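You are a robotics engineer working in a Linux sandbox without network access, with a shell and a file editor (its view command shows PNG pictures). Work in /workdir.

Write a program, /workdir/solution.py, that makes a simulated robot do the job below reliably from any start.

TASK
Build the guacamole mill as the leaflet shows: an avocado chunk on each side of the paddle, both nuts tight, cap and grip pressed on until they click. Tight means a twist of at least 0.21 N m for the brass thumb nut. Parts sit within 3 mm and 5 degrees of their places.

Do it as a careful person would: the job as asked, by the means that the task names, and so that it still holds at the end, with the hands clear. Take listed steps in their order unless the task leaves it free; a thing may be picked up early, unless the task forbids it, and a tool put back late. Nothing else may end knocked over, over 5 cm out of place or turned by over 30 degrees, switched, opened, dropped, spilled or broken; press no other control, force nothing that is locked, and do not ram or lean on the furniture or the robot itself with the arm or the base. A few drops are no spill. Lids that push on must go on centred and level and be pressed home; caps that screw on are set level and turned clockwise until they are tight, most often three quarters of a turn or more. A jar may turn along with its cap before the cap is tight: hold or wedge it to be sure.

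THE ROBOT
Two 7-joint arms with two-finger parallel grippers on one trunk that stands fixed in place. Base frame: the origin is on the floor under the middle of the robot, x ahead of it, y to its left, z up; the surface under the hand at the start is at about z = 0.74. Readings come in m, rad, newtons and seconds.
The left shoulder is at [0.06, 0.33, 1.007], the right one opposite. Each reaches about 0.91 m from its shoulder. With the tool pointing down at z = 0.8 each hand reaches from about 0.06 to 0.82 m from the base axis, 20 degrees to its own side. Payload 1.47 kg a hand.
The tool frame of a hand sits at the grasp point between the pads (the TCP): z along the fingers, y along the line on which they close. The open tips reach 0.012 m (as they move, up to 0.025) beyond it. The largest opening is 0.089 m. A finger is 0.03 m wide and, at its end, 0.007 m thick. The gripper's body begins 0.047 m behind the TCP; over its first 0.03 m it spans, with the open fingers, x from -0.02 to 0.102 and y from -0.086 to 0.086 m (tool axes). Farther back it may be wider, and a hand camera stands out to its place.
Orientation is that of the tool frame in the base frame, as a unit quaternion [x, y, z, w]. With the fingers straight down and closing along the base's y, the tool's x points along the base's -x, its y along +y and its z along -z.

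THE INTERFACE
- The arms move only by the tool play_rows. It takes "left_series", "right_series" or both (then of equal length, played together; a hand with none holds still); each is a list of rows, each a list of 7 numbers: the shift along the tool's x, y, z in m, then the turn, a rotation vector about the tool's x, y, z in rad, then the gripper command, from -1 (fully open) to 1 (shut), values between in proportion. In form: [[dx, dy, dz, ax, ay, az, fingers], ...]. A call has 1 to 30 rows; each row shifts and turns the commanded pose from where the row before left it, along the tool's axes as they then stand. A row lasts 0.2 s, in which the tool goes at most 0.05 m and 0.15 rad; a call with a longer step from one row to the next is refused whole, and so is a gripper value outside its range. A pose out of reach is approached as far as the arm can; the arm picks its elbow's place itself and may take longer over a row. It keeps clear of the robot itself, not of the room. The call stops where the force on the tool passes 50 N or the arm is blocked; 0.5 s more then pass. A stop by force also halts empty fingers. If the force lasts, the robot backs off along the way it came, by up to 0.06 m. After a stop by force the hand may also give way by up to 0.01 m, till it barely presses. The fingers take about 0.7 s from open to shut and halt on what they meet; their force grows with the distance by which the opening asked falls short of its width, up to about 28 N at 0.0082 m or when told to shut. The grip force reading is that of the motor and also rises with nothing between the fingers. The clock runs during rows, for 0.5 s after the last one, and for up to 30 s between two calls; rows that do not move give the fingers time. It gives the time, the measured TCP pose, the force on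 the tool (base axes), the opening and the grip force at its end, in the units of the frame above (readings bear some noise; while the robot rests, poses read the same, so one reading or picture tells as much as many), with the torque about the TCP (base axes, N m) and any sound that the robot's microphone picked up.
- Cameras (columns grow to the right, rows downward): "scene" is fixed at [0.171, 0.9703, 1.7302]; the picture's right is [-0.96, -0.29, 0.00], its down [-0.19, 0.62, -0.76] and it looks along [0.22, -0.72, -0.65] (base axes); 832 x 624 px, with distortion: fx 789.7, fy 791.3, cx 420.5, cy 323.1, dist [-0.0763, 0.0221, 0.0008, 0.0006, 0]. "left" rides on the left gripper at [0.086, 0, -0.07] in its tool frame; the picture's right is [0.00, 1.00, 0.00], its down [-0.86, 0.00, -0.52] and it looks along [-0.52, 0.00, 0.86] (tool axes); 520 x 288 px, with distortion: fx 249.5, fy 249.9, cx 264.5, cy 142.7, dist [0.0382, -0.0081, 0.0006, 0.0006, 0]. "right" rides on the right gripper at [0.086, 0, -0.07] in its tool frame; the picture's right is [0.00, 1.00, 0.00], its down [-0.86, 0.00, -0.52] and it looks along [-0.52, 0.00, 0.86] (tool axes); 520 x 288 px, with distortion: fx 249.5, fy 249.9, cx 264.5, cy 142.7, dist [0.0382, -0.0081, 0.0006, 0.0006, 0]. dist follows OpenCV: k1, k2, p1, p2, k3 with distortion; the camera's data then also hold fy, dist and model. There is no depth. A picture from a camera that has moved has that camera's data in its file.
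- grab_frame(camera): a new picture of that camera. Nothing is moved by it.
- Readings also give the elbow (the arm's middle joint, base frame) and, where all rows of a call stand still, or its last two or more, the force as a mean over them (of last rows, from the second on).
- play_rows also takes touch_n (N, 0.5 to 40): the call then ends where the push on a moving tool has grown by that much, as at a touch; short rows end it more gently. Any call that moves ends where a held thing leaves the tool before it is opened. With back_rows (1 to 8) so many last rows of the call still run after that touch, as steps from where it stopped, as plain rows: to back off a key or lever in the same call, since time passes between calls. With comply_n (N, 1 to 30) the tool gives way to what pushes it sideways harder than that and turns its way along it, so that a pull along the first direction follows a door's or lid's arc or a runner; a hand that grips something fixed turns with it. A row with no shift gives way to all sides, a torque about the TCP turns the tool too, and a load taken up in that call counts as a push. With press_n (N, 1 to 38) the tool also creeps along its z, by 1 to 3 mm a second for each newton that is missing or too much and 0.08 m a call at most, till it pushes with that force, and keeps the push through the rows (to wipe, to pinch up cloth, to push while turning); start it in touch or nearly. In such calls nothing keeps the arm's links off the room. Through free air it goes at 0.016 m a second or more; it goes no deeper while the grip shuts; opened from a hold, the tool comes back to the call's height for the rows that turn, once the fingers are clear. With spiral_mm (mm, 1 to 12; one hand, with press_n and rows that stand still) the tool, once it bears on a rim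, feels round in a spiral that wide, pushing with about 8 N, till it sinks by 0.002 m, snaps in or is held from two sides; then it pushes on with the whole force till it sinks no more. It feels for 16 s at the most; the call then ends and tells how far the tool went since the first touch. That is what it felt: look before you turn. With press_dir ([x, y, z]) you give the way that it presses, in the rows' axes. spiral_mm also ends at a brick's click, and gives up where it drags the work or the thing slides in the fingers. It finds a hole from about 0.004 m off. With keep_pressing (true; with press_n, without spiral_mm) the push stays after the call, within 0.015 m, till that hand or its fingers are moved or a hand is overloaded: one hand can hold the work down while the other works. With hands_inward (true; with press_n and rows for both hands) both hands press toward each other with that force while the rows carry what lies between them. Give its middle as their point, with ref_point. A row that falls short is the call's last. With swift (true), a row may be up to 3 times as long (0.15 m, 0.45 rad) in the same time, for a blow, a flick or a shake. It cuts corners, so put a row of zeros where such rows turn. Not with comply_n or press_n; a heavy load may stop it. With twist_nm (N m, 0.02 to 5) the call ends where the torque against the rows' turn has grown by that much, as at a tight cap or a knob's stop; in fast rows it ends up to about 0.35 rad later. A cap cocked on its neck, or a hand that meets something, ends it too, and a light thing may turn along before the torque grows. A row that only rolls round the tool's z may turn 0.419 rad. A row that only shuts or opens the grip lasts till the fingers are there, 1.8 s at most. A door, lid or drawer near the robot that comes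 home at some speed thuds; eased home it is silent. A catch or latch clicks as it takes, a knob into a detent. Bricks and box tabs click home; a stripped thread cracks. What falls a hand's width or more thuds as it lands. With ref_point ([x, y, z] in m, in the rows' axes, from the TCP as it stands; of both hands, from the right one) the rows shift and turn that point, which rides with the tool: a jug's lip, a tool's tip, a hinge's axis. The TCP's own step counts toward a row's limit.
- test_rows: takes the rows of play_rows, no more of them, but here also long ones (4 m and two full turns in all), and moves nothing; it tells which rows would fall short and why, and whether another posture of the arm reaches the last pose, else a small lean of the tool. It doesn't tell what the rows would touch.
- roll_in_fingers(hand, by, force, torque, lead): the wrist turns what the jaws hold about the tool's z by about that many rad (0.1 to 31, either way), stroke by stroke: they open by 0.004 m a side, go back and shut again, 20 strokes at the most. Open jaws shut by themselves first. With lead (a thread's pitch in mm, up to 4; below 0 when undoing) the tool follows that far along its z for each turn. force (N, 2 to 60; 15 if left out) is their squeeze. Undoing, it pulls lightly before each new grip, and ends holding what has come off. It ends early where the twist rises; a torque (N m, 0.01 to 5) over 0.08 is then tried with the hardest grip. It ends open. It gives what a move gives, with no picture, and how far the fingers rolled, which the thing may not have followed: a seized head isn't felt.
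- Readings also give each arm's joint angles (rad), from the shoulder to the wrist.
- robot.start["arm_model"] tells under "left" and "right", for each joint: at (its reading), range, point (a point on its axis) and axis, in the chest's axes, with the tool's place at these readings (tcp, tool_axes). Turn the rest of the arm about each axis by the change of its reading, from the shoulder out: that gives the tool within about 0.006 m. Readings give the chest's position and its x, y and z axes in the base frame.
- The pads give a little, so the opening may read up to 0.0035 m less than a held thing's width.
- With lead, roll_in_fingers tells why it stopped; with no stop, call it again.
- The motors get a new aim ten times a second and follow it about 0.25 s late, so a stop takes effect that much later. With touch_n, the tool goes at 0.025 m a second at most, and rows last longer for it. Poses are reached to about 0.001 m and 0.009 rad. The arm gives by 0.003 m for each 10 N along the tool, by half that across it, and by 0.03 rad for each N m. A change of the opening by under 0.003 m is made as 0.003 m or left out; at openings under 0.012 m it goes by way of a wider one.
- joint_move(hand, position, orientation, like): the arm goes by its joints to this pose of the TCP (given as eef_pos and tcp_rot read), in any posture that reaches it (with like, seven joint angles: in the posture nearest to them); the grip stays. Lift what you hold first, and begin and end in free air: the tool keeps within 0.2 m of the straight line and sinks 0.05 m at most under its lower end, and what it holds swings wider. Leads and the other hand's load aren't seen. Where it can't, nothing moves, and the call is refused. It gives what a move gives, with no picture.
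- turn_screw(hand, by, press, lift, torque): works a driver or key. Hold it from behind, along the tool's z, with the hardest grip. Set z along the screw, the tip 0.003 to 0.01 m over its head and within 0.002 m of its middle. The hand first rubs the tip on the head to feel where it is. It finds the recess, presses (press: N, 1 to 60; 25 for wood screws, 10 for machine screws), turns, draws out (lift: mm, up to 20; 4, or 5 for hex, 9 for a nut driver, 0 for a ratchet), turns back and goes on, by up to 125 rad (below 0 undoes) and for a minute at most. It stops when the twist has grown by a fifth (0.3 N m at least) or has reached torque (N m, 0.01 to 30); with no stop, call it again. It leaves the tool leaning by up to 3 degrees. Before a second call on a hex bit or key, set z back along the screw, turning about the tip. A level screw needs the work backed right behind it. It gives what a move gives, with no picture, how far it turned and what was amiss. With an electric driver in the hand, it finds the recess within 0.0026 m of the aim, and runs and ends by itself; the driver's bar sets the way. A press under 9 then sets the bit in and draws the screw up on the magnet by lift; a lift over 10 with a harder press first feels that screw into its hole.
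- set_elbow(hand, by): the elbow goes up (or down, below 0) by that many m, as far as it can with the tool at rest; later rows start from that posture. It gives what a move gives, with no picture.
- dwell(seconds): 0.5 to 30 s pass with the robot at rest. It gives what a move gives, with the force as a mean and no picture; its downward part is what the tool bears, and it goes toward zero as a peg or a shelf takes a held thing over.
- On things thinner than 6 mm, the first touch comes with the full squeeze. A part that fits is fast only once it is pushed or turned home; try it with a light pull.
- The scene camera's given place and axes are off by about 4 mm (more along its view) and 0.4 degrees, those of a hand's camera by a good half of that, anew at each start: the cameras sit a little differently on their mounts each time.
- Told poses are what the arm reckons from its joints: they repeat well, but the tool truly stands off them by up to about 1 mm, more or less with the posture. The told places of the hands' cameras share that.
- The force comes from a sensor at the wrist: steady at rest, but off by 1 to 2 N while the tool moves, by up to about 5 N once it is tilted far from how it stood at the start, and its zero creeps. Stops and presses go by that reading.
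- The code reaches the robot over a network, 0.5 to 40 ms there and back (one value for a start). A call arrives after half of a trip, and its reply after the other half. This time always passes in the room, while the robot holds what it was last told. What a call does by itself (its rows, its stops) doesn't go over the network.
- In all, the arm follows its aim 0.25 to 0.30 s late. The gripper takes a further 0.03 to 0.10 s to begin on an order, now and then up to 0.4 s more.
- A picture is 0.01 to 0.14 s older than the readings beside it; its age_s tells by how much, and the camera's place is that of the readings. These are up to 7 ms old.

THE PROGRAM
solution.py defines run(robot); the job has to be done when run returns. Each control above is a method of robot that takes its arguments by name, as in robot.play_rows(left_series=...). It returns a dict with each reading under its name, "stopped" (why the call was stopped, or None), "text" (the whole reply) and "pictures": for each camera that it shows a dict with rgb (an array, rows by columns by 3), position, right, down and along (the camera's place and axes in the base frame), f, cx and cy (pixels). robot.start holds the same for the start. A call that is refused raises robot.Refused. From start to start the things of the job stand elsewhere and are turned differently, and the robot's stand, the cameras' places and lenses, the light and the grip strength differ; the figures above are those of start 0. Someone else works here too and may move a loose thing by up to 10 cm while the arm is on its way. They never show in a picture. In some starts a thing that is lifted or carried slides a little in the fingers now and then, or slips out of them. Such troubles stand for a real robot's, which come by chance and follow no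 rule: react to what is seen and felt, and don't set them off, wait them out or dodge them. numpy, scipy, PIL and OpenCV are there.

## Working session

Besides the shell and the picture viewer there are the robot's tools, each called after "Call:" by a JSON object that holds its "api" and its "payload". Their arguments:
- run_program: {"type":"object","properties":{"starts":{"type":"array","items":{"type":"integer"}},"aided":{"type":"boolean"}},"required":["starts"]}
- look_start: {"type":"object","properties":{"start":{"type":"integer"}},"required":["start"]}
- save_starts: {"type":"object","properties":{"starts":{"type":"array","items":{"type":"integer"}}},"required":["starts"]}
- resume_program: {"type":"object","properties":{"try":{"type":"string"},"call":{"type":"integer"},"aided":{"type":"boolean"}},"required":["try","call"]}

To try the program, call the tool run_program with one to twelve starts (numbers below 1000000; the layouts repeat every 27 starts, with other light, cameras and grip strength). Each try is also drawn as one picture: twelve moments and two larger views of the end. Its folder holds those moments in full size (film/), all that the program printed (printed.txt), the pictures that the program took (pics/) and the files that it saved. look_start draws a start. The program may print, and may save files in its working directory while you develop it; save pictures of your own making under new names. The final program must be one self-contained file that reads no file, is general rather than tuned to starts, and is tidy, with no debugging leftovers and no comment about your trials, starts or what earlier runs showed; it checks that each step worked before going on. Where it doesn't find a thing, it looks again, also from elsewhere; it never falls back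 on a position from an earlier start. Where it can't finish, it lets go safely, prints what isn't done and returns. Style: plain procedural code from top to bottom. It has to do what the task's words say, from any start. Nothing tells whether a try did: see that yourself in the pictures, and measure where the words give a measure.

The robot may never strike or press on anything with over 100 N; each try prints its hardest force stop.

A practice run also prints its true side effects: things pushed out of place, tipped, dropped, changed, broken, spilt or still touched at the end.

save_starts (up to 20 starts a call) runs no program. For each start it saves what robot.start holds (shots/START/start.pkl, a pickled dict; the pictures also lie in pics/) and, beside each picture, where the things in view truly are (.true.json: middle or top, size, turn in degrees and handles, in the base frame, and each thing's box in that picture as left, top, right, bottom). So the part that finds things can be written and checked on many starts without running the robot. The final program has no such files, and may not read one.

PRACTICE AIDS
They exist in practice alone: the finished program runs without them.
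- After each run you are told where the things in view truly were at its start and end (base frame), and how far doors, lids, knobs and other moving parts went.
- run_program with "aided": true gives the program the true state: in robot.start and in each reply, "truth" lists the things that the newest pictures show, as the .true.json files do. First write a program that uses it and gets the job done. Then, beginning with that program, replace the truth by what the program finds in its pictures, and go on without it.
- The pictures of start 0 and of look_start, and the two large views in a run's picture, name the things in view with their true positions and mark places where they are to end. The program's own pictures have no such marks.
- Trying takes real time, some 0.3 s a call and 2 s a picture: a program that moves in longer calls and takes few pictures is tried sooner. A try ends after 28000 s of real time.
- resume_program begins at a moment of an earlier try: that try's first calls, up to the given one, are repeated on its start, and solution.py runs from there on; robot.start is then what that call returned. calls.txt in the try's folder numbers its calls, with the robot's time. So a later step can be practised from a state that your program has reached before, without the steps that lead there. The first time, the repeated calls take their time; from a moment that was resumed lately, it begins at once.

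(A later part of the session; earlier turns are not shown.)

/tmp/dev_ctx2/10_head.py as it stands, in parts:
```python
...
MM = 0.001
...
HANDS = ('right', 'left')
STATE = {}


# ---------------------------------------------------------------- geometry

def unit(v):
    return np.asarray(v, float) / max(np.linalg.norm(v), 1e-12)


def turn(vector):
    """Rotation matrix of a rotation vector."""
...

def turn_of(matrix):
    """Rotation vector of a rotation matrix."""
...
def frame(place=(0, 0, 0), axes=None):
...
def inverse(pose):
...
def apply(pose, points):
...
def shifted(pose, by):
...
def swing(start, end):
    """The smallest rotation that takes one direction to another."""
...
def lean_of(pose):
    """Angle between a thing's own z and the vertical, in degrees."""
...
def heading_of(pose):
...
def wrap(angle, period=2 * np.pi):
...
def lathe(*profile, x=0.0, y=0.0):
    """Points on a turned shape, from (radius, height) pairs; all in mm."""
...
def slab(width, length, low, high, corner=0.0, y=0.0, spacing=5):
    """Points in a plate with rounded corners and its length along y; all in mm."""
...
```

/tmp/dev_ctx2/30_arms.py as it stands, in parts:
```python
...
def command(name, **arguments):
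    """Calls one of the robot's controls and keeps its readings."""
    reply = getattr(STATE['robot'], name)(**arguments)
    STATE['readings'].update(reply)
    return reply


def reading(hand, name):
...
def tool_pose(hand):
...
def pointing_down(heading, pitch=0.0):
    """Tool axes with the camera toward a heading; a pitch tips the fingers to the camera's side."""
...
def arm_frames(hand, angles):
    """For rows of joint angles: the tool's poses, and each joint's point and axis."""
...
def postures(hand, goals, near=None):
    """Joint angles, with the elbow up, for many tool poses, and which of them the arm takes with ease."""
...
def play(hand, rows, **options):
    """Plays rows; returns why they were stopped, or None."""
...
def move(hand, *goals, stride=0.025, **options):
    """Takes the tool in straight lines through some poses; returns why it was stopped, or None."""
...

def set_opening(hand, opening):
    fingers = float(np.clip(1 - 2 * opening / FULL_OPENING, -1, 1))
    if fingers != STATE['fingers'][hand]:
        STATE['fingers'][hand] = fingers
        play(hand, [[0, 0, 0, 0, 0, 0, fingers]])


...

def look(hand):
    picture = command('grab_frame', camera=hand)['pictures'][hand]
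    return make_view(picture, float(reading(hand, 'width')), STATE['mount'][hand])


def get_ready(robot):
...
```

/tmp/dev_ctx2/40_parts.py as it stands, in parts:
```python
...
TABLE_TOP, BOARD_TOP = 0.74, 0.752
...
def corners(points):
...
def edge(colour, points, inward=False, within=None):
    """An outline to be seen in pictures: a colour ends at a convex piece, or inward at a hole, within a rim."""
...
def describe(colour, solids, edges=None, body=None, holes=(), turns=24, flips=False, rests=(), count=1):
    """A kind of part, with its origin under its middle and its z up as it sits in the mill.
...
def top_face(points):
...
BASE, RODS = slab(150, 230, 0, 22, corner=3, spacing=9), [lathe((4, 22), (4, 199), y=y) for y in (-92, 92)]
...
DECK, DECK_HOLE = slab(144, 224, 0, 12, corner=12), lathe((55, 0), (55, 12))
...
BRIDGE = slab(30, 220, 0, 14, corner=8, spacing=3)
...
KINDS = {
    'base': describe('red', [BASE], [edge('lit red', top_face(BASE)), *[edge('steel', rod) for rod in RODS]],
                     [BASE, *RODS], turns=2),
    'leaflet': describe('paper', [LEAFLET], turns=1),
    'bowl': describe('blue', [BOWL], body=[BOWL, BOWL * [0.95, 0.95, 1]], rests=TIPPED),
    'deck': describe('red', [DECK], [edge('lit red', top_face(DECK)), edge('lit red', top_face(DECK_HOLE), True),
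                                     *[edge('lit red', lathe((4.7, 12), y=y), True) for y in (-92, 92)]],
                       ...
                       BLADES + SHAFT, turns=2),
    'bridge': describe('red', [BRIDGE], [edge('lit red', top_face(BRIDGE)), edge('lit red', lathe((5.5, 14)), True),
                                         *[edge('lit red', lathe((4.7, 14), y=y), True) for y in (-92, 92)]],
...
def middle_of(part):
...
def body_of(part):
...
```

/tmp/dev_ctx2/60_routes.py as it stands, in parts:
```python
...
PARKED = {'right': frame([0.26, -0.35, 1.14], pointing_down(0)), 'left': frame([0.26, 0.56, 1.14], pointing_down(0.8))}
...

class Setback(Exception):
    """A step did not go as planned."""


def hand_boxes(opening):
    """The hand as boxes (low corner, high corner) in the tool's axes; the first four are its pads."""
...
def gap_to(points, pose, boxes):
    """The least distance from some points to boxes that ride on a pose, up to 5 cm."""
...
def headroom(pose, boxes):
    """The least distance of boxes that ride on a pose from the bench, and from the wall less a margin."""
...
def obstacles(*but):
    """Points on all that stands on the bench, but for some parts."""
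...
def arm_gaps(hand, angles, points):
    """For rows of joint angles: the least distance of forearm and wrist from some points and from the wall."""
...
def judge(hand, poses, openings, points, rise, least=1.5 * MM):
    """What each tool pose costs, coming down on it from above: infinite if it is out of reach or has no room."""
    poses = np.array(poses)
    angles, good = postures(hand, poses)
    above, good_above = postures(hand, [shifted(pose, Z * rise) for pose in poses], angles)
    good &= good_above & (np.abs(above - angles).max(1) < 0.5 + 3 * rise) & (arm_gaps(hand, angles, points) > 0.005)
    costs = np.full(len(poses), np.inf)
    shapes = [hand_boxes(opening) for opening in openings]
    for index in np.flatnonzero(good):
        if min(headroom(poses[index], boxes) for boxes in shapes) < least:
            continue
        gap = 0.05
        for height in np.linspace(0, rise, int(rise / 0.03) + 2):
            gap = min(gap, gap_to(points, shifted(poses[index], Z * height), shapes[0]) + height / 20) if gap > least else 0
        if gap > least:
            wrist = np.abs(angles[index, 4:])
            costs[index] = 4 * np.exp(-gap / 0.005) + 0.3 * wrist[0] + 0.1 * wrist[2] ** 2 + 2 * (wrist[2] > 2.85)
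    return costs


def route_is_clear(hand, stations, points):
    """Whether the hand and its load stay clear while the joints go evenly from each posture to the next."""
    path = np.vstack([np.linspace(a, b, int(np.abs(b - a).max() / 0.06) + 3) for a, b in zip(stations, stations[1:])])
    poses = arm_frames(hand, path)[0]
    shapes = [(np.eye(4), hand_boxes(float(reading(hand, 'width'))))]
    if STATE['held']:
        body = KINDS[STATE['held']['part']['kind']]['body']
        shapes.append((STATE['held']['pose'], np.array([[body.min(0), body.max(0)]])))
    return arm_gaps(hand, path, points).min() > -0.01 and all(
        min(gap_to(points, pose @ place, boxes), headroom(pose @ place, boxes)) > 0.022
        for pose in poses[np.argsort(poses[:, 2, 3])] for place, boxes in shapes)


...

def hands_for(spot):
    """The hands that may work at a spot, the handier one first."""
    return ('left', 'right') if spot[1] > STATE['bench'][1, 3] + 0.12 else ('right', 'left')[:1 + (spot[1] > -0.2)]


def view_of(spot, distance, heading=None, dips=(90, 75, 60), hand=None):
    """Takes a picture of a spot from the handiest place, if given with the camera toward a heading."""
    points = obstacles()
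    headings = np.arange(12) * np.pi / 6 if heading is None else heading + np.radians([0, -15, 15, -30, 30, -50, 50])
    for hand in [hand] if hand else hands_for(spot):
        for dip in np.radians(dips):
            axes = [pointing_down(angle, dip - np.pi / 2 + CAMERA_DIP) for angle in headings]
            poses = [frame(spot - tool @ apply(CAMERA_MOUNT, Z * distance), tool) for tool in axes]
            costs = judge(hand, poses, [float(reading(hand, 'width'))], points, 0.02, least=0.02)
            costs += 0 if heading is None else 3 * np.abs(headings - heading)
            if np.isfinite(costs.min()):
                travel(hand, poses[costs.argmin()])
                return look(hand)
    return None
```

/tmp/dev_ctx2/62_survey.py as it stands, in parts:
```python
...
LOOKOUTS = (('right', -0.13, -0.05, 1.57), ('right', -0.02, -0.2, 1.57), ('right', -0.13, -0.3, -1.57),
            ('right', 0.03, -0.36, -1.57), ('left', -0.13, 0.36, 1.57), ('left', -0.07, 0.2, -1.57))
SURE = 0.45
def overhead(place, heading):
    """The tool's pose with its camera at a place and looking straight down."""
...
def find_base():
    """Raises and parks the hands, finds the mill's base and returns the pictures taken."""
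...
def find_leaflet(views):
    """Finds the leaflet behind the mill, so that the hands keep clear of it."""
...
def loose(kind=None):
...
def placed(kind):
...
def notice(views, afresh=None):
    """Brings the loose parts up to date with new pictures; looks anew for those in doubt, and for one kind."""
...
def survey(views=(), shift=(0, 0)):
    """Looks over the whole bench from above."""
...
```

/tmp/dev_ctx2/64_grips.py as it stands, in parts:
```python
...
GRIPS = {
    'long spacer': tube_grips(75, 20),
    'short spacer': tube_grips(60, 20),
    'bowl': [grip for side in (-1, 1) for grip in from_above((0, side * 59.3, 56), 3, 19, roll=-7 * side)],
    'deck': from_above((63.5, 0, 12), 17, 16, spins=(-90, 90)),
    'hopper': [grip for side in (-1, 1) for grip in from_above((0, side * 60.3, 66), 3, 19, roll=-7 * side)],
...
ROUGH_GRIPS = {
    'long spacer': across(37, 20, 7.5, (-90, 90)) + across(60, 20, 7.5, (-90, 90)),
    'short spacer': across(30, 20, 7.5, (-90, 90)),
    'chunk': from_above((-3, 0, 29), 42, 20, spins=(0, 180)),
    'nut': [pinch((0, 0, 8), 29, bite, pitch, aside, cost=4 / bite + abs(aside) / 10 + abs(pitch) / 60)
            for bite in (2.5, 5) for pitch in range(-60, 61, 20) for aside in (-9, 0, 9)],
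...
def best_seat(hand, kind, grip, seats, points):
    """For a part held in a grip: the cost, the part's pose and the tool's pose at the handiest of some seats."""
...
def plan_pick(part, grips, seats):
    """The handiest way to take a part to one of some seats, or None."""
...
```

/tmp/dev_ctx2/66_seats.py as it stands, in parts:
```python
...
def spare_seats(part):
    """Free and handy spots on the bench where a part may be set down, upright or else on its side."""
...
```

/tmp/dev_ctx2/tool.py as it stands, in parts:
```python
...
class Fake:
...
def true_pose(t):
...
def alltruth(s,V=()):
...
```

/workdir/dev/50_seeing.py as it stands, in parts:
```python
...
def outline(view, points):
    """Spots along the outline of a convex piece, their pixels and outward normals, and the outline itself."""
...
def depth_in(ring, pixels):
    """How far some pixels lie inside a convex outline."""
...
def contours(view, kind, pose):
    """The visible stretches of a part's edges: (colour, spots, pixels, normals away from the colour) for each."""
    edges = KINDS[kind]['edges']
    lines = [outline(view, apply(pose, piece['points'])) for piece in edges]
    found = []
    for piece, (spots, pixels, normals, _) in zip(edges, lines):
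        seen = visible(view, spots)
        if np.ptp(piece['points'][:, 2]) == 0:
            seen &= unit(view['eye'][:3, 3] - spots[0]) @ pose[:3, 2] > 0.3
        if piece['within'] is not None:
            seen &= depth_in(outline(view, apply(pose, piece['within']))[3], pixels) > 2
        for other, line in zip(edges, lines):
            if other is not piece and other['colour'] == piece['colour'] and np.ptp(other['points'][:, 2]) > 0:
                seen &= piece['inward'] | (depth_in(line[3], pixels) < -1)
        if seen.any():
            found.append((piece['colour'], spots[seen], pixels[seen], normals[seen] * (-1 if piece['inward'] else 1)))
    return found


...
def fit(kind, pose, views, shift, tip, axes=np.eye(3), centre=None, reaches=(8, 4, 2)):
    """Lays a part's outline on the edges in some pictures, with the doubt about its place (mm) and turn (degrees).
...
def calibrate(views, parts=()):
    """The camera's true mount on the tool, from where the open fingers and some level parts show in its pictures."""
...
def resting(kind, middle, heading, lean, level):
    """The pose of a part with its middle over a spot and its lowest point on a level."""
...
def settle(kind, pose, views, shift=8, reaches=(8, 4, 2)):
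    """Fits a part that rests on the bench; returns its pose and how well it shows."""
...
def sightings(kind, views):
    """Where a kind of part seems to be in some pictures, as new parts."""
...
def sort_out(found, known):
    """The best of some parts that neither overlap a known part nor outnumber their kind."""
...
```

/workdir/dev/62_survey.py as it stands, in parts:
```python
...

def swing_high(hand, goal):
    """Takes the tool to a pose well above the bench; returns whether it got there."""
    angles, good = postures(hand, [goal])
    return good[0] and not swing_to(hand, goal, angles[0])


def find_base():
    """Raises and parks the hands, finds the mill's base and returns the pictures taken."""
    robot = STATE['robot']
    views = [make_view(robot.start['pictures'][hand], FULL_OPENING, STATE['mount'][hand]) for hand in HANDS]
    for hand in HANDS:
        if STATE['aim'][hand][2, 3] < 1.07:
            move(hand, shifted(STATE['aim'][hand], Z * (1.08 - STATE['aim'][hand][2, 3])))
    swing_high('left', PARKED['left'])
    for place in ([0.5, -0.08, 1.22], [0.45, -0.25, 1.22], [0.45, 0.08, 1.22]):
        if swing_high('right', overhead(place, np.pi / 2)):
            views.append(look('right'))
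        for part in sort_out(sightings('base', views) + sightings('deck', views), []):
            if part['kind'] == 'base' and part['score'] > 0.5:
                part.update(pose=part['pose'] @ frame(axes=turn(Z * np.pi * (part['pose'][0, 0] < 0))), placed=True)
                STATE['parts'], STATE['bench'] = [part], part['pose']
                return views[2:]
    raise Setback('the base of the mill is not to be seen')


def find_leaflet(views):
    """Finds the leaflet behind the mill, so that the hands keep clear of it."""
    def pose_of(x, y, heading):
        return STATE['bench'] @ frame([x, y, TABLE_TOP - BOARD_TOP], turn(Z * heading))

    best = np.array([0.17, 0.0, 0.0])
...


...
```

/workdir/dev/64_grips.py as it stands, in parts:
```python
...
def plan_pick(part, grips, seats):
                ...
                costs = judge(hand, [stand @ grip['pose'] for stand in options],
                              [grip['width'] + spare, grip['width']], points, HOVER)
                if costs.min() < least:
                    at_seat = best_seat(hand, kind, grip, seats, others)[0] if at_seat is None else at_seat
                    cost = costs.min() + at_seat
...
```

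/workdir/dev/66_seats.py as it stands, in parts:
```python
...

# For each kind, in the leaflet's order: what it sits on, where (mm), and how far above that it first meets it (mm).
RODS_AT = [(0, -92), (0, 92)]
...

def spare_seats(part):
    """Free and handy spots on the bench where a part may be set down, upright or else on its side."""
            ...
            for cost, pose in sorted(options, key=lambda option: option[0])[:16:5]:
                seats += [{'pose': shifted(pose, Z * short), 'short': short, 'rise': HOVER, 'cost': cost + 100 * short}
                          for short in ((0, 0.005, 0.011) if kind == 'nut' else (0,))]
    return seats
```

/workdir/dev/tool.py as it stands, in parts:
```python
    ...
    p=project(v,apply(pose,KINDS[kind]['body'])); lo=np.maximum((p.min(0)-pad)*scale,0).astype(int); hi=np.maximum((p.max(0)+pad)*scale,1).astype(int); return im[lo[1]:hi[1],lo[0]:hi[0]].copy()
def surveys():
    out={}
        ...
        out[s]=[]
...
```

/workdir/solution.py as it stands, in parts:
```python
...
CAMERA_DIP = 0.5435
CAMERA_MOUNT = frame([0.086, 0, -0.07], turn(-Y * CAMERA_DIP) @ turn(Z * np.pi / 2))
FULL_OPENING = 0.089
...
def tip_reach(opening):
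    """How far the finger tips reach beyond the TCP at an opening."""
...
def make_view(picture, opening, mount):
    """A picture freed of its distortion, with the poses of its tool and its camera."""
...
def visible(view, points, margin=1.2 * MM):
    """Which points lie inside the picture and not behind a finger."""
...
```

```bash
cd /workdir; python3 - <<'E'
s=open('dev/40_parts.py').read()
s=s.replace("""describe('red', [BASE], [edge('lit red', top_face(BASE)), *[edge('steel', rod) for rod in RODS]],
                     [BASE, *RODS], turns=2),""","""describe('red', [BASE], [edge('red', slab(150, 230, 1.5, 20, 3)), edge('brass', lathe((40, 24.4))),
                                     *[edge('steel', rod) for rod in RODS]], [BASE, *RODS], turns=2),""")
s=s.replace("[edge('lit red', top_face(DECK)), edge","[edge('lit red', slab(144, 224, 10.4, 10.4, 12)), edge")
s=s.replace("[edge('lit red', top_face(BRIDGE)), edge","[edge('lit red', slab(30, 220, 12.4, 12.4, 8)), edge")
open('dev/40_parts.py','w').write(s)

s=open('dev/50_seeing.py').read()
s=s.replace("""        seen = visible(view, spots)
        if np.ptp""","""        seen = visible(view, spots)
        for ring in view.get('hidden', ()):
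            seen &= depth_in(ring, pixels) < -2
        if np.ptp""")
open('dev/50_seeing.py','w').write(s)

s=open('dev/60_routes.py').read()
i=s.index('def route_is_clear'); j=s.index('def hands_for')
s=s[:i]+'''def route_is_clear(hand, stations, points, margin):
    """Whether the hand and its load stay clear while the joints go evenly from each posture to the next."""
    path = np.vstack([np.linspace(a, b, int(np.abs(b - a).max() / 0.06) + 3) for a, b in zip(stations, stations[1:])])
    poses = arm_frames(hand, path)[0]
    shapes = [(np.eye(4), hand_boxes(float(reading(hand, 'width'))))]
    if STATE['held']:
        body = KINDS[STATE['held']['part']['kind']]['body']
        shapes.append((STATE['held']['pose'], np.array([[body.min(0), body.max(0)]])))
    return all(min(gap_to(points, pose @ place, boxes), headroom(pose @ place, boxes)) > margin
               for pose in poses[np.argsort(poses[:, 2, 3])] for place, boxes in shapes
               ) and arm_gaps(hand, path, points).min() > -0.01


def travel(hand, goal):
    """Takes the tool to a pose by the lowest clear route: straight up, across by the joints, straight down."""
    other = HANDS[hand == 'right']
    if np.linalg.norm(STATE['aim'][other][:3, 3] - PARKED[other][:3, 3]) > 0.01 and goal is not PARKED[hand]:
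        travel(other, PARKED[other])
    points = obstacles(*[STATE['held']['part']] if STATE['held'] else [])
    rises = np.array([0, 0.02, 0.045, 0.08, 0.12, 0.16, 0.2, 0.25])
    starts, ends = ([shifted(pose, Z * rise) for rise in rises] for pose in (STATE['aim'][hand], goal))
    leaving, can_leave = postures(hand, starts, reading(hand, 'joint angles'))
    leaving[0], can_leave[0] = reading(hand, 'joint angles'), True
    arriving, can_arrive = postures(hand, ends, postures(hand, [goal])[0][0])
    pairs = [(up, down) for up, down in sorted(np.ndindex(len(rises), len(rises)), key=lambda pair: rises[list(pair)].sum())
             if can_leave[:up + 1].all() and can_arrive[:down + 1].all()]
    detours = [[], *[[frame([x, y * (1 if hand == 'left' else -1), 1.14], axes[:3, :3])]
                     for axes in (goal, starts[0]) for x, y in ((0.5, 0.15), (0.4, 0.3))]]
    for margin, detour in [(margin, detour) for margin in (0.02, 0.007) for detour in detours]:
        by_way, can_pass = postures(hand, detour) if detour else ([], [True])
        for up, down in pairs if can_pass[0] else ():
            if route_is_clear(hand, [leaving[up], *by_way, arriving[down]], points, margin):
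                if up:
                    go(hand, starts[up], stride=0.03)
                for pose, angles in zip([*detour, ends[down]], [*by_way, arriving[down]]):
                    swing_to(hand, pose, angles)
                if down:
                    go(hand, goal, stride=0.03)
                return
    raise Setback(f'no clear route for the {hand} hand')


'''+s[j:]
i=s.index('def view_of')
s=s[:i]+'''def view_of(spot, distance, heading=None, hand=None):
    """Takes a picture of a spot from the handiest place above it, if given with the camera toward a heading."""
    points = obstacles()
    headings = np.arange(12) * np.pi / 6 if heading is None else heading + np.radians([0, -15, 15, -30, 30, -50, 50, -90, 90])
    for hand in [hand] if hand else hands_for(spot):
        for dip, further in ((90, 0), (90, 0.04), (78, 0), (90, 0.08), (78, 0.06), (90, 0.13), (64, 0), (64, 0.08)):
            axes = [pointing_down(angle, np.radians(dip - 90) + CAMERA_DIP) for angle in headings]
            poses = [frame(spot - tool @ apply(CAMERA_MOUNT, Z * (distance + further)), tool) for tool in axes]
            costs = judge(hand, poses, [float(reading(hand, 'width'))], points, 0.02, least=0.022)
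            costs += 0 if heading is None else 2 * np.abs(headings - heading)
            if np.isfinite(costs.min()):
                travel(hand, poses[costs.argmin()])
                return look(hand)
    raise Setback('there is no place to look from')
'''
s=s.replace('''class Setback(Exception):
    """A step did not go as planned."""


''','')
s=s.replace("""            costs[index] = 4 * np.exp""","""            costs[index] = 4 * np.exp""")
open('dev/60_routes.py','w').write(s)

s=open('dev/10_head.py').read()
s=s.replace("""STATE = {}

""","""STATE = {}


class Setback(Exception):
    \"\"\"A step did not go as planned.\"\"\"

""")
open('dev/10_head.py','w').write(s)

s=open('dev/30_arms.py').read()
s=s.replace('''    reply = getattr(STATE['robot'], name)(**arguments)
''','''    try:
        reply = getattr(STATE['robot'], name)(**arguments)
    except STATE['robot'].Refused as refusal:
        raise Setback(f'the robot refused a call: {refusal}') from refusal
''')
i=s.index('def set_opening'); j=s.index('def look(')
s=s[:i]+'''def go(hand, *goals, stride=0.025):
    """A move through free air."""
    stopped = move(hand, *goals, stride=stride)
    if stopped:
        raise Setback(f'the {hand} hand was {stopped}')


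def lift(hand, height, stride=0.015):
    go(hand, shifted(STATE['aim'][hand], Z * height), stride=stride)


def stand_still(hand, rows=2, **options):
    """Plays rows that do not move the tool, for what the options do."""
    reply = command('play_rows', **{f'{hand}_series': [[0, 0, 0, 0, 0, 0, STATE['fingers'][hand]]] * rows}, **options)
    STATE['aim'][hand] = tool_pose(hand) if options else STATE['aim'][hand]
    return reply


def set_opening(hand, opening):
    fingers = float(np.clip(1 - 2 * opening / FULL_OPENING, -1, 1))
    if fingers != STATE['fingers'][hand]:
        STATE['fingers'][hand] = fingers
        stand_still(hand, 1)


def swing_to(hand, goal, angles):
    """Takes the tool to a pose by the arm's joints."""
    stopped = command('joint_move', hand=hand, position=goal[:3, 3].tolist(),
                      orientation=Rotation.from_matrix(goal[:3, :3]).as_quat().tolist(),
                      like=np.clip(angles, -2.95, [3.1] * 6 + [2.95]).tolist())['stopped']
    STATE['aim'][hand] = tool_pose(hand)
    if stopped:
        raise Setback(f'the {hand} hand was {stopped}')


'''+s[j:]
s=s.replace("return make_view(picture, float(reading(hand, 'width')), STATE['mount'][hand])","return {**make_view(picture, float(reading(hand, 'width')), STATE['mount'][hand]), 'hand': hand}")
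open('dev/30_arms.py','w').write(s)

s=open('dev/62_survey.py').read()
i=s.index('def swing_high'); j=s.index('def find_leaflet')
s=s[:i]+'''def find_base():
    """Raises the hands, finds the mill's base and returns the pictures taken."""
    pictures = STATE['robot'].start['pictures']
    views = [make_view(pictures[hand], FULL_OPENING, STATE['mount'][hand]) for hand in HANDS]
    for hand in HANDS:
        if STATE['aim'][hand][2, 3] < 1.07:
            lift(hand, 1.08 - STATE['aim'][hand][2, 3], stride=0.025)
    swing_to('left', PARKED['left'], postures('left', [PARKED['left']])[0][0])
    for place in ([0.5, -0.08, 1.22], [0.45, -0.25, 1.22], [0.45, 0.08, 1.22]):
        goal = overhead(place, np.pi / 2)
        swing_to('right', goal, postures('right', [goal])[0][0])
        views.append(look('right'))
        for part in sort_out(sightings('base', views) + sightings('deck', views), []):
            if part['kind'] == 'base' and part['score'] > 0.5:
                part.update(pose=part['pose'] @ frame(axes=turn(Z * np.pi * (part['pose'][0, 0] < 0))), placed=True)
                STATE['parts'], STATE['bench'] = [part], part['pose']
                return views[2:]
    raise Setback('the base of the mill is not to be seen')


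'''+s[j:]
i=s.index('def survey')
s=s[:i]+'''def survey(shift=(0, 0)):
    """Takes pictures of the whole bench from above."""
    views = []
    for hand, x, y, heading in LOOKOUTS:
        goal = overhead(apply(STATE['bench'], [x + shift[0], y + shift[1], 0.39]), heading)
        if postures(hand, [goal])[1][0]:
            travel(hand, goal)
            set_opening(hand, FULL_OPENING)
            views.append(look(hand))
    return views


def take_stock():
    """Finds the base, the leaflet and the parts, and with their help the true mounts of the cameras."""
    views = find_base() + survey()
    find_leaflet(views)
    notice(views)
    marks = [part for part in STATE['parts']
             if part['score'] > 0.6 and lean_of(part['pose']) < 2 and part['kind'] not in ('leaflet', 'crank')]
    for hand in HANDS:
        own = [view for view in views if view['hand'] == hand]
        STATE['mount'][hand] = calibrate(own, marks) if own else STATE['mount'][hand]
    for part in loose() + placed('base'):
        part['pose'] = settle(part['kind'], part['pose'], views, 2, (3, 2))[0]
'''
open('dev/62_survey.py','w').write(s)

s=open('dev/66_seats.py').read()
i=s.index('# For each kind'); j=s.index('def spare_seats')
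s=s[:i]+'''# For each kind, in the leaflet's order: the part that shows where it goes, its spots on that part and its
# height there, and the heights above its place at which it may catch on the way down (all in mm).
RODS_AT = [(0, -92), (0, 92)]
PLACES = {
    'long spacer': ('base', RODS_AT, 22, [177]),
    'bowl': ('base', [(0, 0)], 22, [5]),
    'deck': ('base', [(0, 0)], 97, [102]),
    'hopper': ('deck', [(0, 0)], 0, [12]),
    'sieve': ('hopper', [(0, 0)], 3, [10]),
    'paddle': ('sieve', [(0, 0)], 3, [16]),
    'chunk': ('paddle', [(27, 0), (-27, 0)], 0, []),
    'short spacer': ('deck', RODS_AT, 12, [90]),
    'bridge': ('deck', [(0, 0)], 72, [62, 52, 40, 30]),
    'nut': ('bridge', RODS_AT, 14, [16]),
    'crank': ('bridge', [(0, 0)], 40, [22, 12]),
    'cap': ('bridge', [(0, 0)], 52, [10]),
    'grip': ('crank', [(0, -64)], 12, [20]),
}
HOVER = 0.06


def places(kind):
    """The poses of a kind of part in the finished mill."""
    guide, spots, z, _ = PLACES[kind]
    pose = placed(guide)[0]['pose']
    heading = heading_of(placed('paddle' if kind == 'crank' else guide if KINDS[guide]['turns'] < 3 else 'base')[0]['pose'])
    axes = turn(Z * (heading if guide == 'crank' else wrap(heading, np.pi)))
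    return [frame(pose[:3, 3] + axes @ [x * MM, y * MM, z * MM], axes @ turn(Z * np.pi * (x < 0))) for x, y in spots]


def free_seats(kind):
    """Where a part may be let go: at a free place, or, on a rod, some way above it."""
    seats = []
    for index, pose in enumerate(places(kind)):
        if not any(part.get('place') == index for part in placed(kind)):
            for short in (0, 0.02, 0.04, 0.06) if 'spacer' in kind else (0, 0.004) if kind == 'chunk' else (0,):
                catches = [height * MM - short for height in PLACES[kind][3]]
                seats.append({'place': index, 'pose': shifted(pose, Z * short), 'short': short, 'catches': catches,
                              'rise': max([HOVER - 0.025, *catches]) + 0.025, 'cost': short * (5 if catches else 300)})
    return seats


'''+s[j:]
s=s.replace("'short': short, 'rise': HOVER, 'cost': cost + 100 * short}\n","'short': short, 'catches': [], 'rise': HOVER,\n                           'cost': cost + 100 * short}\n")
open('dev/66_seats.py','w').write(s)

s=open('dev/64_grips.py').read()
s=s.replace("""                              [grip['width'] + spare, grip['width']], points, HOVER)
""","""                              [grip['width'] + spare, grip['width']], points, HOVER)
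                costs += [2 * ((stand @ grip['pose'])[2, 0] < -0.4) for stand in options]
""")
open('dev/64_grips.py','w').write(s)
E
cat > dev/70_steps.py <<'E'


# ---------------------------------------------------------------- taking a part

def close_look(part):
    """Looks from above at where a loose part was; returns it as it lies now and the picture, or None."""
    kind, spot = part['kind'], middle_of(part)
    size = np.ptp(KINDS[kind]['body'], axis=0).max()
    view = view_of(spot, 0.18 + size / 2, heading=0 if size > 0.2 else None)
    notice([view], afresh=kind)
    seen = [other for other in loose(kind) if other['score'] > SURE and np.linalg.norm(middle_of(other) - spot) < 0.025]
    log('close look', kind, [(round(p['score'], 2), middle_of(p), round(lean_of(p['pose']))) for p in loose(kind)])
    return {'part': max(seen, key=lambda other: other['score']), 'view': view} if seen else None


def find(kind, choice=0):
    """Finds a loose part of a kind, if need be by looking over the whole bench again; returns it and a picture."""
    for shift in (None, (0, 0), (0.06, 0.07), (-0.04, -0.08)):
        if shift:
            notice(survey(shift), afresh=kind)
        for _ in range(3):
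            known = sorted([part for part in loose(kind) if part['score'] > SURE], key=lambda part: lean_of(part['pose']))
            found = known and close_look(known[choice % len(known)])
            if found:
                return found['part'], found['view']
    raise Setback(f'no {kind} is to be seen')


def hover_over(part, plan, views):
    """Brings the open hand over a part and looks whether it is still there; returns its pose for the grip."""
    hand, grip, kind = plan['hand'], plan['grip'], part['kind']
    travel(hand, shifted(plan['stand'] @ grip['pose'], Z * HOVER))
    set_opening(hand, plan['opening'])
    if part['placed']:
        return plan['stand']
    view = look(hand)
    pose = settle(kind, part['pose'], [view, *views], 2, (6, 3, 2))[0]
    share = fit(kind, pose, [view], (1, 1, 1), (0.3, 0.3, 1), reaches=(4, 3))[1]
    log('hover', kind, round(share, 2), pose[:3, 3] - part['pose'][:3, 3], round(lean_of(pose)))
    if share < 0.3:
        raise Setback(f'the {kind} is no longer where it was')
    spin = swing(plan['stand'][:3, 2], pose[:3, 2] * np.sign(pose[:3, 2] @ plan['stand'][:3, 2]))
    stand = pose @ inverse(part['pose']) @ plan['stand']
    part['pose'] = pose
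    return frame(stand[:3, 3], spin @ plan['stand'][:3, :3]) if KINDS[kind]['turns'] > 2 else stand


def held_pose():
    return tool_pose(STATE['held']['hand']) @ STATE['held']['pose']


def tool_for(pose):
    """The tool's pose at which the held part has a pose."""
    return pose @ inverse(STATE['held']['pose'])


def check_hold(resting_still=False):
    """Finds in a picture how the held part sits in the fingers, where it may have slid or swung."""
    held = STATE['held']
    view, kind = look(held['hand']), held['part']['kind']
    tool = view['tool']
    pads = apply(tool, Z * (tip_reach(held['width']) - 0.007))
    axes = np.c_[unit(np.cross(tool[:3, 1], Z)), tool[:3, 1], unit(np.cross(np.cross(tool[:3, 1], Z), tool[:3, 1]))]
    roll = 3 if held['width'] < 0.005 else 0.4
    doubts = [((1.2, 0.3, 0.3), (roll, 0.5, 0.4), (5, 3, 2))] if resting_still else [
        ((0.3, 0.2, 0.6), (roll, 1, 0.4), (5, 3, 2)), ((1, 0.3, 4), (roll, 5, 0.6), (16, 10, 6, 3, 2))]
    fits = [fit(kind, tool @ held['pose'], [view], shift, tip, axes, pads, reaches) for shift, tip, reaches in doubts]
    for pose, share in fits:
        change = inverse(tool @ held['pose']) @ pose
        log('in hand', round(share, 2), (tool @ held['pose'])[:3, :3] @ change[:3, 3] @ axes, np.degrees(turn_of(pose @ inverse(tool @ held['pose'])) @ axes))
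    pose, share = fits[-1] if fits[-1][1] > fits[0][1] + 0.08 else fits[0]
    held['pose'] = inverse(tool) @ pose
    return share


def take(part, plan, views=()):
    """Goes down on a part, closes the fingers on it and lifts it."""
    hand, grip, kind = plan['hand'], plan['grip'], part['kind']
    stand = hover_over(part, plan, views)
    goal = stand @ grip['pose']
    go(hand, shifted(goal, Z * 0.045), stride=0.01)
    stopped = move(hand, shifted(goal, Z * 0.02), stride=0.004, touch_n=4) or move(hand, goal, stride=0.003, touch_n=4)
    if stopped and tool_pose(hand)[2, 3] > goal[2, 3] + 2 * MM:
        raise Setback(f'the fingers met something on their way to the {kind}')
    set_opening(hand, grip['width'] - 1.2 * MM if kind == 'chunk' else 0)
    width = float(reading(hand, 'width'))
    if not -3.5 * MM < width - grip['width'] < 3 * MM or width < 0.7 * MM:
        set_opening(hand, plan['opening'])
        raise Setback(f'the fingers did not close on the {kind} as they should')
    miss = turn_of(inverse(tool_pose(hand)) @ goal), (inverse(tool_pose(hand)) @ goal)[:3, 3]
    STATE['held'] = {'hand': hand, 'part': part, 'width': grip['width'], 'from': stand,
                     'pose': frame(miss[1] * [1, 0, 1], turn(miss[0] * Y)) @ inverse(grip['pose'])}
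    if not part['placed'] and kind in ('deck', 'bridge', 'crank') and stand[2, 3] > BOARD_TOP + 6 * MM:
        STATE['cradles'].append(body_of(part)[KINDS[kind]['body'][:, 2] < 7 * MM])
    part['placed'] = False
    check_hold(resting_still=True)
    go(hand, shifted(STATE['aim'][hand], Z * 0.012), stride=0.004)
    lift(hand, HOVER - 0.012)


# ---------------------------------------------------------------- setting a part down

def carry_to(seats):
    """Carries the held part to over the handiest of some seats; returns the seat with the part's pose in it."""
    held = STATE['held']
    hand, kind = held['hand'], held['part']['kind']
    for _ in range(3):
        grip = {'pose': inverse(held['pose']), 'width': held['width']}
        _, seat, tool = best_seat(hand, kind, grip, seats, obstacles(held['part']))
        if seat is None:
            raise Setback(f'there is no room to set the {kind} down as it is held')
        goal = tool @ held['pose']
        travel(hand, shifted(tool, Z * seat['rise']))
        if check_hold() < 0.25:
            raise Setback(f'the {kind} does not sit in the fingers as it should')
        if np.linalg.norm(turn_of(grip['pose'] @ held['pose'])) < 0.06:
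            return {**seat, 'pose': goal}
    raise Setback(f'the {kind} keeps shifting in the fingers')


def height_over(seat):
    return held_pose()[2, 3] - seat['pose'][2, 3]


def sink(seat, end, touch):
    """Lowers the held part straight to a height over its seat, slowly where it may catch; returns whether it met something."""
    hand, height, rows = STATE['held']['hand'], height_over(seat), []
    down = -STATE['aim'][hand][2, :3]
    while height > end + 1e-4:
        near = any(-4 * MM < height - catch < 6 * MM for catch in [*seat['catches'], 0])
        step = min(1.3 * MM if near else 4 * MM, height - end)
        rows.append([*(down * step).tolist(), 0, 0, 0, STATE['fingers'][hand]])
        height -= step
    stopped = play(hand, rows, touch_n=touch)
    STATE['aim'][hand] = tool_pose(hand)
    return bool(stopped)


def feel_in(force=8):
    """Feels round for the way in, with the held part bearing on a rim."""
    hand = STATE['held']['hand']
    reply = stand_still(hand, 2, press_n=force, spiral_mm=4, press_dir=(-tool_pose(hand)[2, :3]).tolist())
    log([(k, v) for k, v in reply.items() if 'went' in k])


def lower_into(seat, end=0.0):
    """Lowers the held part into its seat, down to a height over it, and feels for the way in where it catches."""
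    hand, kind = STATE['held']['hand'], STATE['held']['part']['kind']
    top = max([0.004, *seat['catches']])
    go(hand, tool_for(shifted(seat['pose'], Z * (top + 0.02))), stride=0.008)
    go(hand, tool_for(shifted(seat['pose'], Z * (top + 0.007))), stride=0.003)
    log('over', held_pose()[:3, 3] - seat['pose'][:3, 3], np.degrees(turn_of(held_pose() @ inverse(seat['pose']))))
    felt, before = 0, np.inf
    for _ in range(10):
        met = sink(seat, end - (0 if seat['short'] else 2.5 * MM), touch=2.5 if kind == 'chunk' else 4)
        height = height_over(seat)
        log('height', round(height, 4), held_pose()[:2, 3] - seat['pose'][:2, 3])
        check_still_held()
        if not met or height < end + 2.5 * MM:
            return
        if height > before - MM:
            if felt == 2 or not any(abs(height - catch) < 5 * MM for catch in seat['catches']):
                break
            feel_in()
            felt += 1
        before = height
    raise Setback(f'the {kind} does not go into its place')


def check_still_held():
    held = STATE['held']
    if reading(held['hand'], 'width') < max(held['width'] - 6 * MM, 0.5 * MM):
        raise Setback(f"the {held['part']['kind']} has left the fingers")


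def let_go(seat):
    """Opens the fingers a little and draws the hand straight up."""
    held = STATE['held']
    hand, part, spot = held['hand'], held['part'], held_pose()[:2, 3]
    set_opening(hand, held['width'] + 0.008)
    part['pose'] = frame([*spot, seat['pose'][2, 3] - seat['short']], seat['pose'][:3, :3])
    part.update(placed='place' in seat, place=seat.get('place'), score=1.0)
    STATE['held'] = None
    lift(hand, 0.02, stride=0.005)
    lift(hand, seat['rise'] - 0.02, stride=0.02)
    return part


def set_aside(part, views):
    """Moves a loose part to a free spot where it is easy to take; returns whether there was a way to do so."""
    seats = spare_seats(part)
    plan = plan_pick(part, GRIPS[part['kind']] + ROUGH_GRIPS.get(part['kind'], []), seats)
    if plan:
        take(part, plan, views)
        set_down(seats)
    return bool(plan)


def set_down(seats):
    seat = carry_to(seats)
    lower_into(seat)
    let_go(seat)


# ---------------------------------------------------------------- looking at the mill

def measure(part, view):
    """Finds where a placed part sits; returns the share of its outline that shows.

    The plates go with the rods, so all that is built moves with them."""
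    order = ['base', *PLACES]
    above = [other for other in STATE['parts'] if other['placed'] and other['kind'] in order[order.index(part['kind']) + 1:]
             and other['kind'] not in ('paddle', 'sieve')]
    view = {**view, 'hidden': [outline(view, corners(body_of(other)))[3] for other in above]}
    spin = 4 if KINDS[part['kind']]['turns'] < 3 else 0.01
    pose, share = fit(part['kind'], part['pose'], [view], (3, 3, 0.2), (0.02, 0.02, spin), reaches=(8, 5, 3, 2))
    log('measure', part['kind'], round(share, 2), pose[:3, 3], pose[:3, 3] - part['pose'][:3, 3], round(np.degrees(heading_of(pose)), 1))
    if share > 0.3:
        change = pose @ inverse(part['pose'])
        for other in STATE['parts'] if part['kind'] in ('base', 'deck', 'bridge') else [part]:
            if other['placed'] and other['kind'] != 'leaflet':
                other['pose'] = change @ other['pose']
        part['seen by'] = view['hand']
    return share


def inspect(hand, kinds):
    """Looks at the mill from above and measures its top plate and the placed parts of some kinds."""
    plate = (placed('bridge') or placed('deck') or placed('base'))[0]
    view = view_of(apply(plate['pose'], Z * 0.02), 0.22, heading=0, hand=hand)
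    for part in [plate, *[part for kind in kinds if kind != plate['kind'] for part in placed(kind)]]:
        part['score'] = measure(part, view)


# ---------------------------------------------------------------- the steps

def put_in(kind, choice):
    """One try at bringing a part of a kind to its place."""
    part, view = find(kind, choice)
    plan = plan_pick(part, GRIPS[kind], free_seats(kind))
    if plan is None:
        if not set_aside(part, [view]):
            raise Setback(f'there is no way to take the {kind}')
        return
    hand, guide = plan['hand'], PLACES[kind][0]
    log('plan', hand, round(plan['cost'], 2), plan['opening'], 'tool lean %.0f' % (180 - lean_of(plan['stand'] @ plan['grip']['pose'])))
    if placed(guide)[0].get('seen by') != hand:
        inspect(hand, [guide])
    take(part, plan, [view])
    seat = carry_to(free_seats(kind))
    lower_into(seat)
    let_go(seat)
    inspect(hand, [kind])


def make_room():
    """Sets aside the loose parts that could not be taken from under the deck's edge later."""
    under_deck = cKDTree(apply(places('deck')[0], DECK)[:, :2])
    for part in loose():
        if part['kind'] != 'deck' and under_deck.query(body_of(part)[:, :2])[0].min() < 0.042:
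            found = close_look(part)
            if found:
                set_aside(found['part'], [found['view']])
E
cat > dev/dbg.py <<'E'


import pickle as _pk, time as _tm, base64 as _b64, zlib as _zl, traceback as _tb
np.set_printoptions(precision=4, suppress=True, linewidth=200, legacy='1.25') if np.__version__ >= '2' else np.set_printoptions(precision=4, suppress=True, linewidth=200)
_command = command
_LOG = {'n': 0}
def log(*a):
    with open('log.txt', 'a') as f: print('%6.1f' % STATE['readings']['time'], *a, file=f)
def checkpoint(name):
    d = {k: v for k, v in STATE.items() if k not in ('robot', 'readings')}
    d['readings'] = {k: v for k, v in STATE['readings'].items() if k not in ('pictures', 'truth', 'text')}
    d['start'] = {k: STATE['robot'].start[k] for k in ('arm_model', 'chest position')}
    _pk.dump(d, open('ck%03d.pkl' % _LOG['n'], 'wb')); log('=====', name, 'checkpoint', _LOG['n'])
def restore(robot, blob, n):
    d = _pk.loads(_zl.decompress(_b64.b64decode(blob)))
    robot.start.update(d.pop('start')); STATE.update(d, robot=robot); _LOG['n'] = n
def command(name, **k):
    h = k.get('hand') or k.get('camera') or ('left' if 'left_series' in k else 'right')
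    _LOG['n'] += 1
    try:
        r = _command(name, **k)
    except Setback as e:
        log('#%d' % _LOG['n'], name, 'REFUSED', e); raise
    if name == 'grab_frame':
        _pk.dump({'pic': r['pictures'][h], 'hand': h, 'width': STATE['readings'].get(h + '_width'), 'mount': STATE['mount'].get(h), 'truth': r.get('truth'), 'tag': _LOG.get('tag'), 'parts': STATE.get('parts'), 'held': STATE.get('held'), 'bench': STATE.get('bench'), 'cradles': STATE.get('cradles')}, open('v%03d.pkl' % _LOG['n'], 'wb'))
        log('#%d' % _LOG['n'], 'look', h)
    elif name != 'test_rows':
        o = {a: b for a, b in k.items() if not a.endswith('series') and a not in ('press_dir', 'hand', 'position', 'orientation', 'like')}
        extra = {a: b for a, b in r.items() if not a.startswith(('left_', 'right_', 'chest', 'left j', 'right j')) and a not in ('time', 'text', 'stopped', 'pictures', 'truth')}
        log('#%d' % _LOG['n'], name[:4], h[0], o or '', np.array(r[h + '_eef_pos']), 'F', r[h + '_ft_force'], 'T', r[h + '_ft_torque'], 'w', r[h + '_width'], r[h + '_gripper_force'], (r['stopped'] or '').replace('the force on the tool changed by as much as was asked', 'TOUCH').split('; the commanded')[0][:200], extra or '')
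    return r
E
cat > dev/e4.py <<'E'


def run(robot):
    if RESUME: restore(robot, *RESUME)
    else:
        get_ready(robot)
        take_stock()
        for p in STATE['parts']: log(p['kind'], '%.2f' % p['score'], middle_of(p), '%.0f' % lean_of(p['pose']))
    try:
        for kind in list(PLACES)[:9]:
            for attempt in range(4):
                if len(placed(kind)) < KINDS[kind]['count']:
                    _LOG['tag'] = kind
                    checkpoint(kind)
                    if kind == 'deck': make_room()
                    put_in(kind, 0)
    except Setback as e:
        print('setback', kind, e); log('SETBACK', e); look('right'); look('left')
E
cat > dev/build.sh <<'E'
#!/bin/bash
# usage: [CK=runs/x/ckNNN.pkl] build.sh [extra files...]
cd /workdir; cat dev/[1-7][0-9]_*.py "$@" > solution.py
if [ $# -gt 0 ]; then python3 - <<P >> solution.py
import base64,zlib
ck="$CK"
print('\nRESUME =', (base64.b64encode(zlib.compress(open(ck,'rb').read())).decode(), int(ck[-7:-4])) if ck else None)
P
fi
python3 -m py_compile solution.py && wc -l solution.py; python3 -m pyflakes solution.py 2>/dev/null
E
cat > dev/plantest.py <<'E'
exec(open('/workdir/dev/tool.py').read())
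import time
def scene(s):
    STATE.pop('bench',None); get_ready(Fake(s)); P=[]
    for t in alltruth(s):
        k,p=true_pose(t)
        if k=='leaflet' or any(q['kind']==k and np.linalg.norm(q['pose'][:2,3]-p[:2,3])<0.005 for q in P): continue
        if t['tilt']>1:
            if t['tilt']<80: continue
            p=resting(k,np.array(t['centre']),np.radians(t['yaw']),90,0.74 if t['centre'][2]<0.756 else 0.752)
        else: p[2,3]=min([0.752,0.761,0.74],key=lambda z:abs(z-p[2,3]))
        P.append({'kind':k,'pose':p,'placed':k=='base','score':1})
    STATE['parts']=P; STATE['bench']=placed('base')[0]['pose']
    P.append({'kind':'leaflet','pose':STATE['bench']@frame([0.17,0.02,-0.012]),'placed':True,'score':1})
def fake_aside(p):
    seats=spare_seats(p); pl=plan_pick(p,GRIPS[p['kind']]+ROUGH_GRIPS.get(p['kind'],[]),seats)
    if not pl: return ' %s:NOASIDE'%p['kind']
    c,seat,tool=best_seat(pl['hand'],p['kind'],pl['grip'],seats,obstacles(p)); p['pose']=shifted(tool@inverse(pl['grip']['pose']),-Z*seat['short'])
    return ' %s>%s'%(p['kind'][:6],(apply(inverse(STATE['bench']),middle_of(p))[:2]*1000).astype(int))
if __name__=='__main__':
  for s in map(int,sys.argv[1:]):
    scene(s); o=''; t0=time.time()
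    for kind in PLACES:
        if kind=='deck':
            T=cKDTree(apply(places('deck')[0],DECK)[:,:2])
            for p in loose():
                if p['kind']!='deck' and T.query(body_of(p)[:,:2])[0].min()<0.042: o+=fake_aside(p)
        for n in range(KINDS[kind]['count']):
            L=sorted(loose(kind),key=lambda p:lean_of(p['pose'])); place=free_seats(kind)[0]['place']
            if L:
                p=L[0]; pl=plan_pick(p,GRIPS[kind],free_seats(kind))
                if not pl:
                    o+=fake_aside(p); pl=plan_pick(p,GRIPS[kind],free_seats(kind))
                if pl:
                    c,seat,tool=best_seat(pl['hand'],kind,pl['grip'],free_seats(kind),obstacles(p)); place=seat['place']
                    o+=' %s:%s%.1f'%(kind[:3],pl['hand'][0],pl['cost'])
                else: o+=' %s:NOPLAN'%kind
                STATE['parts']=[q for q in STATE['parts'] if q is not p]
            STATE['parts'].append({'kind':kind,'pose':places(kind)[place],'placed':True,'score':1,'place':place})
    print(s,'%.0fs'%(time.time()-t0),o,flush=True)
E
dev/build.sh dev/dbg.py dev/e4.py; export OMP_NUM_THREADS=1; (python3 dev/plantest.py 10 6 19 1 > /tmp/p1.txt 2>&1 & python3 dev/plantest.py 21 0 18 4 > /tmp/p2.txt 2>&1; wait); cat /tmp/p1.txt /tmp/p2.txt
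```

```text
1467 solution.py
10 32s  lon:r1.3 lon:r1.3 bow:r1.0 bridge:NOASIDE dec:l1.2 hop:l0.8 sie:r3.8 pad:r0.5 chunk>[-144  315] chunk:NOPLAN chunk>[-159  315] chunk:NOPLAN sho:r0.9 sho:r1.0 bridge:NOASIDE bridge:NOPLAN nut:r2.0 nut:r2.9 cra:r0.9
6 30s  lon:r1.3 lon:r1.3 bow:r1.0 bridge:NOASIDE dec:l1.1 hop:l0.8 sie:l2.8 pad:r0.5 chunk>[ 200 -344] chunk:NOPLAN chunk>[ 200 -344] chunk:NOPLAN sho:r1.0 sho:r1.0 bridge:NOASIDE bridge:NOPLAN nut:r2.0 nut:r2.5 cra:r0.9
19 31s  lon:r1.3 lon:r1.3 bow:r1.0 bridge:NOASIDE dec:l1.2 hop:l0.8 sie:l2.8 pad:r0.5 chunk>[-99 315] chunk:NOPLAN chunk>[-159  315] chunk:NOPLAN sho:r1.0 sho:r1.0 bridge:NOASIDE bridge:NOPLAN nut:r2.2 nut:r2.2 cra:r0.9
1 31s  lon:r1.3 lon:r1.3 bow:r1.0 bridge:NOASIDE dec:l1.7 hop:l0.8 sie:l2.8 pad:r0.4 chunk>[-190 -480] chunk:NOPLAN chunk>[-190 -480] chunk:NOPLAN sho:r1.0 sho:r1.0 bridge:NOASIDE bridge:NOPLAN nut:r2.1 cra:r0.9
21 33s  lon:r1.3 lon:r1.3 bow:r1.0 bridge:NOASIDE dec:l1.2 hop:l0.8 sie:l2.8 pad:r0.5 chunk>[ 170 -464] chunk:NOPLAN chunk>[-175  315] chunk:NOPLAN sho:r1.0 sho:r2.4 bridge:NOASIDE bridge:NOPLAN nut:r2.8 nut:r2.2 cra:r0.8
0 33s  lon:r1.3 long spacer:NOASIDE long spacer:NOPLAN bow:r1.0 bridge:NOASIDE dec:r2.1 hop:l0.8 sie:r3.8 pad:r0.5 chunk>[-99 315] chunk:NOPLAN chunk>[-159  315] chunk:NOPLAN sho:r1.0 short spacer:NOASIDE short spacer:NOPLAN bridge:NOASIDE bridge:NOPLAN nut:r2.2 cra:r1.0
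18 39s  long spacer:NOASIDE long spacer:NOPLAN long spacer:NOASIDE long spacer:NOPLAN bow:r1.0 bridge:NOASIDE deck:NOASIDE deck:NOPLAN hop:l0.8 sie:r3.8 pad:r0.4 chunk>[-175  300] chunk:NOPLAN chunk>[-159  315] chunk:NOPLAN sho:r2.4 sho:r4.4 bridge:NOASIDE bridge:NOPLAN nut:r2.1 nut>[-190 -254] nut:NOPLAN cra:r1.0
4 37s  lon:r1.3 lon:r5.2 bow:r1.0 bridge:NOASIDE dec:l1.2 hop:l0.8 sie:l2.8 pad:r0.5 chunk>[-159 -480] chunk:NOPLAN chunk>[-159 -480] chunk:NOPLAN sho:r1.0 sho:r3.8 bridge:NOASIDE bridge:NOPLAN nut>[-159 -480] nut:r2.0 nut:r3.0 cra:r0.8
```

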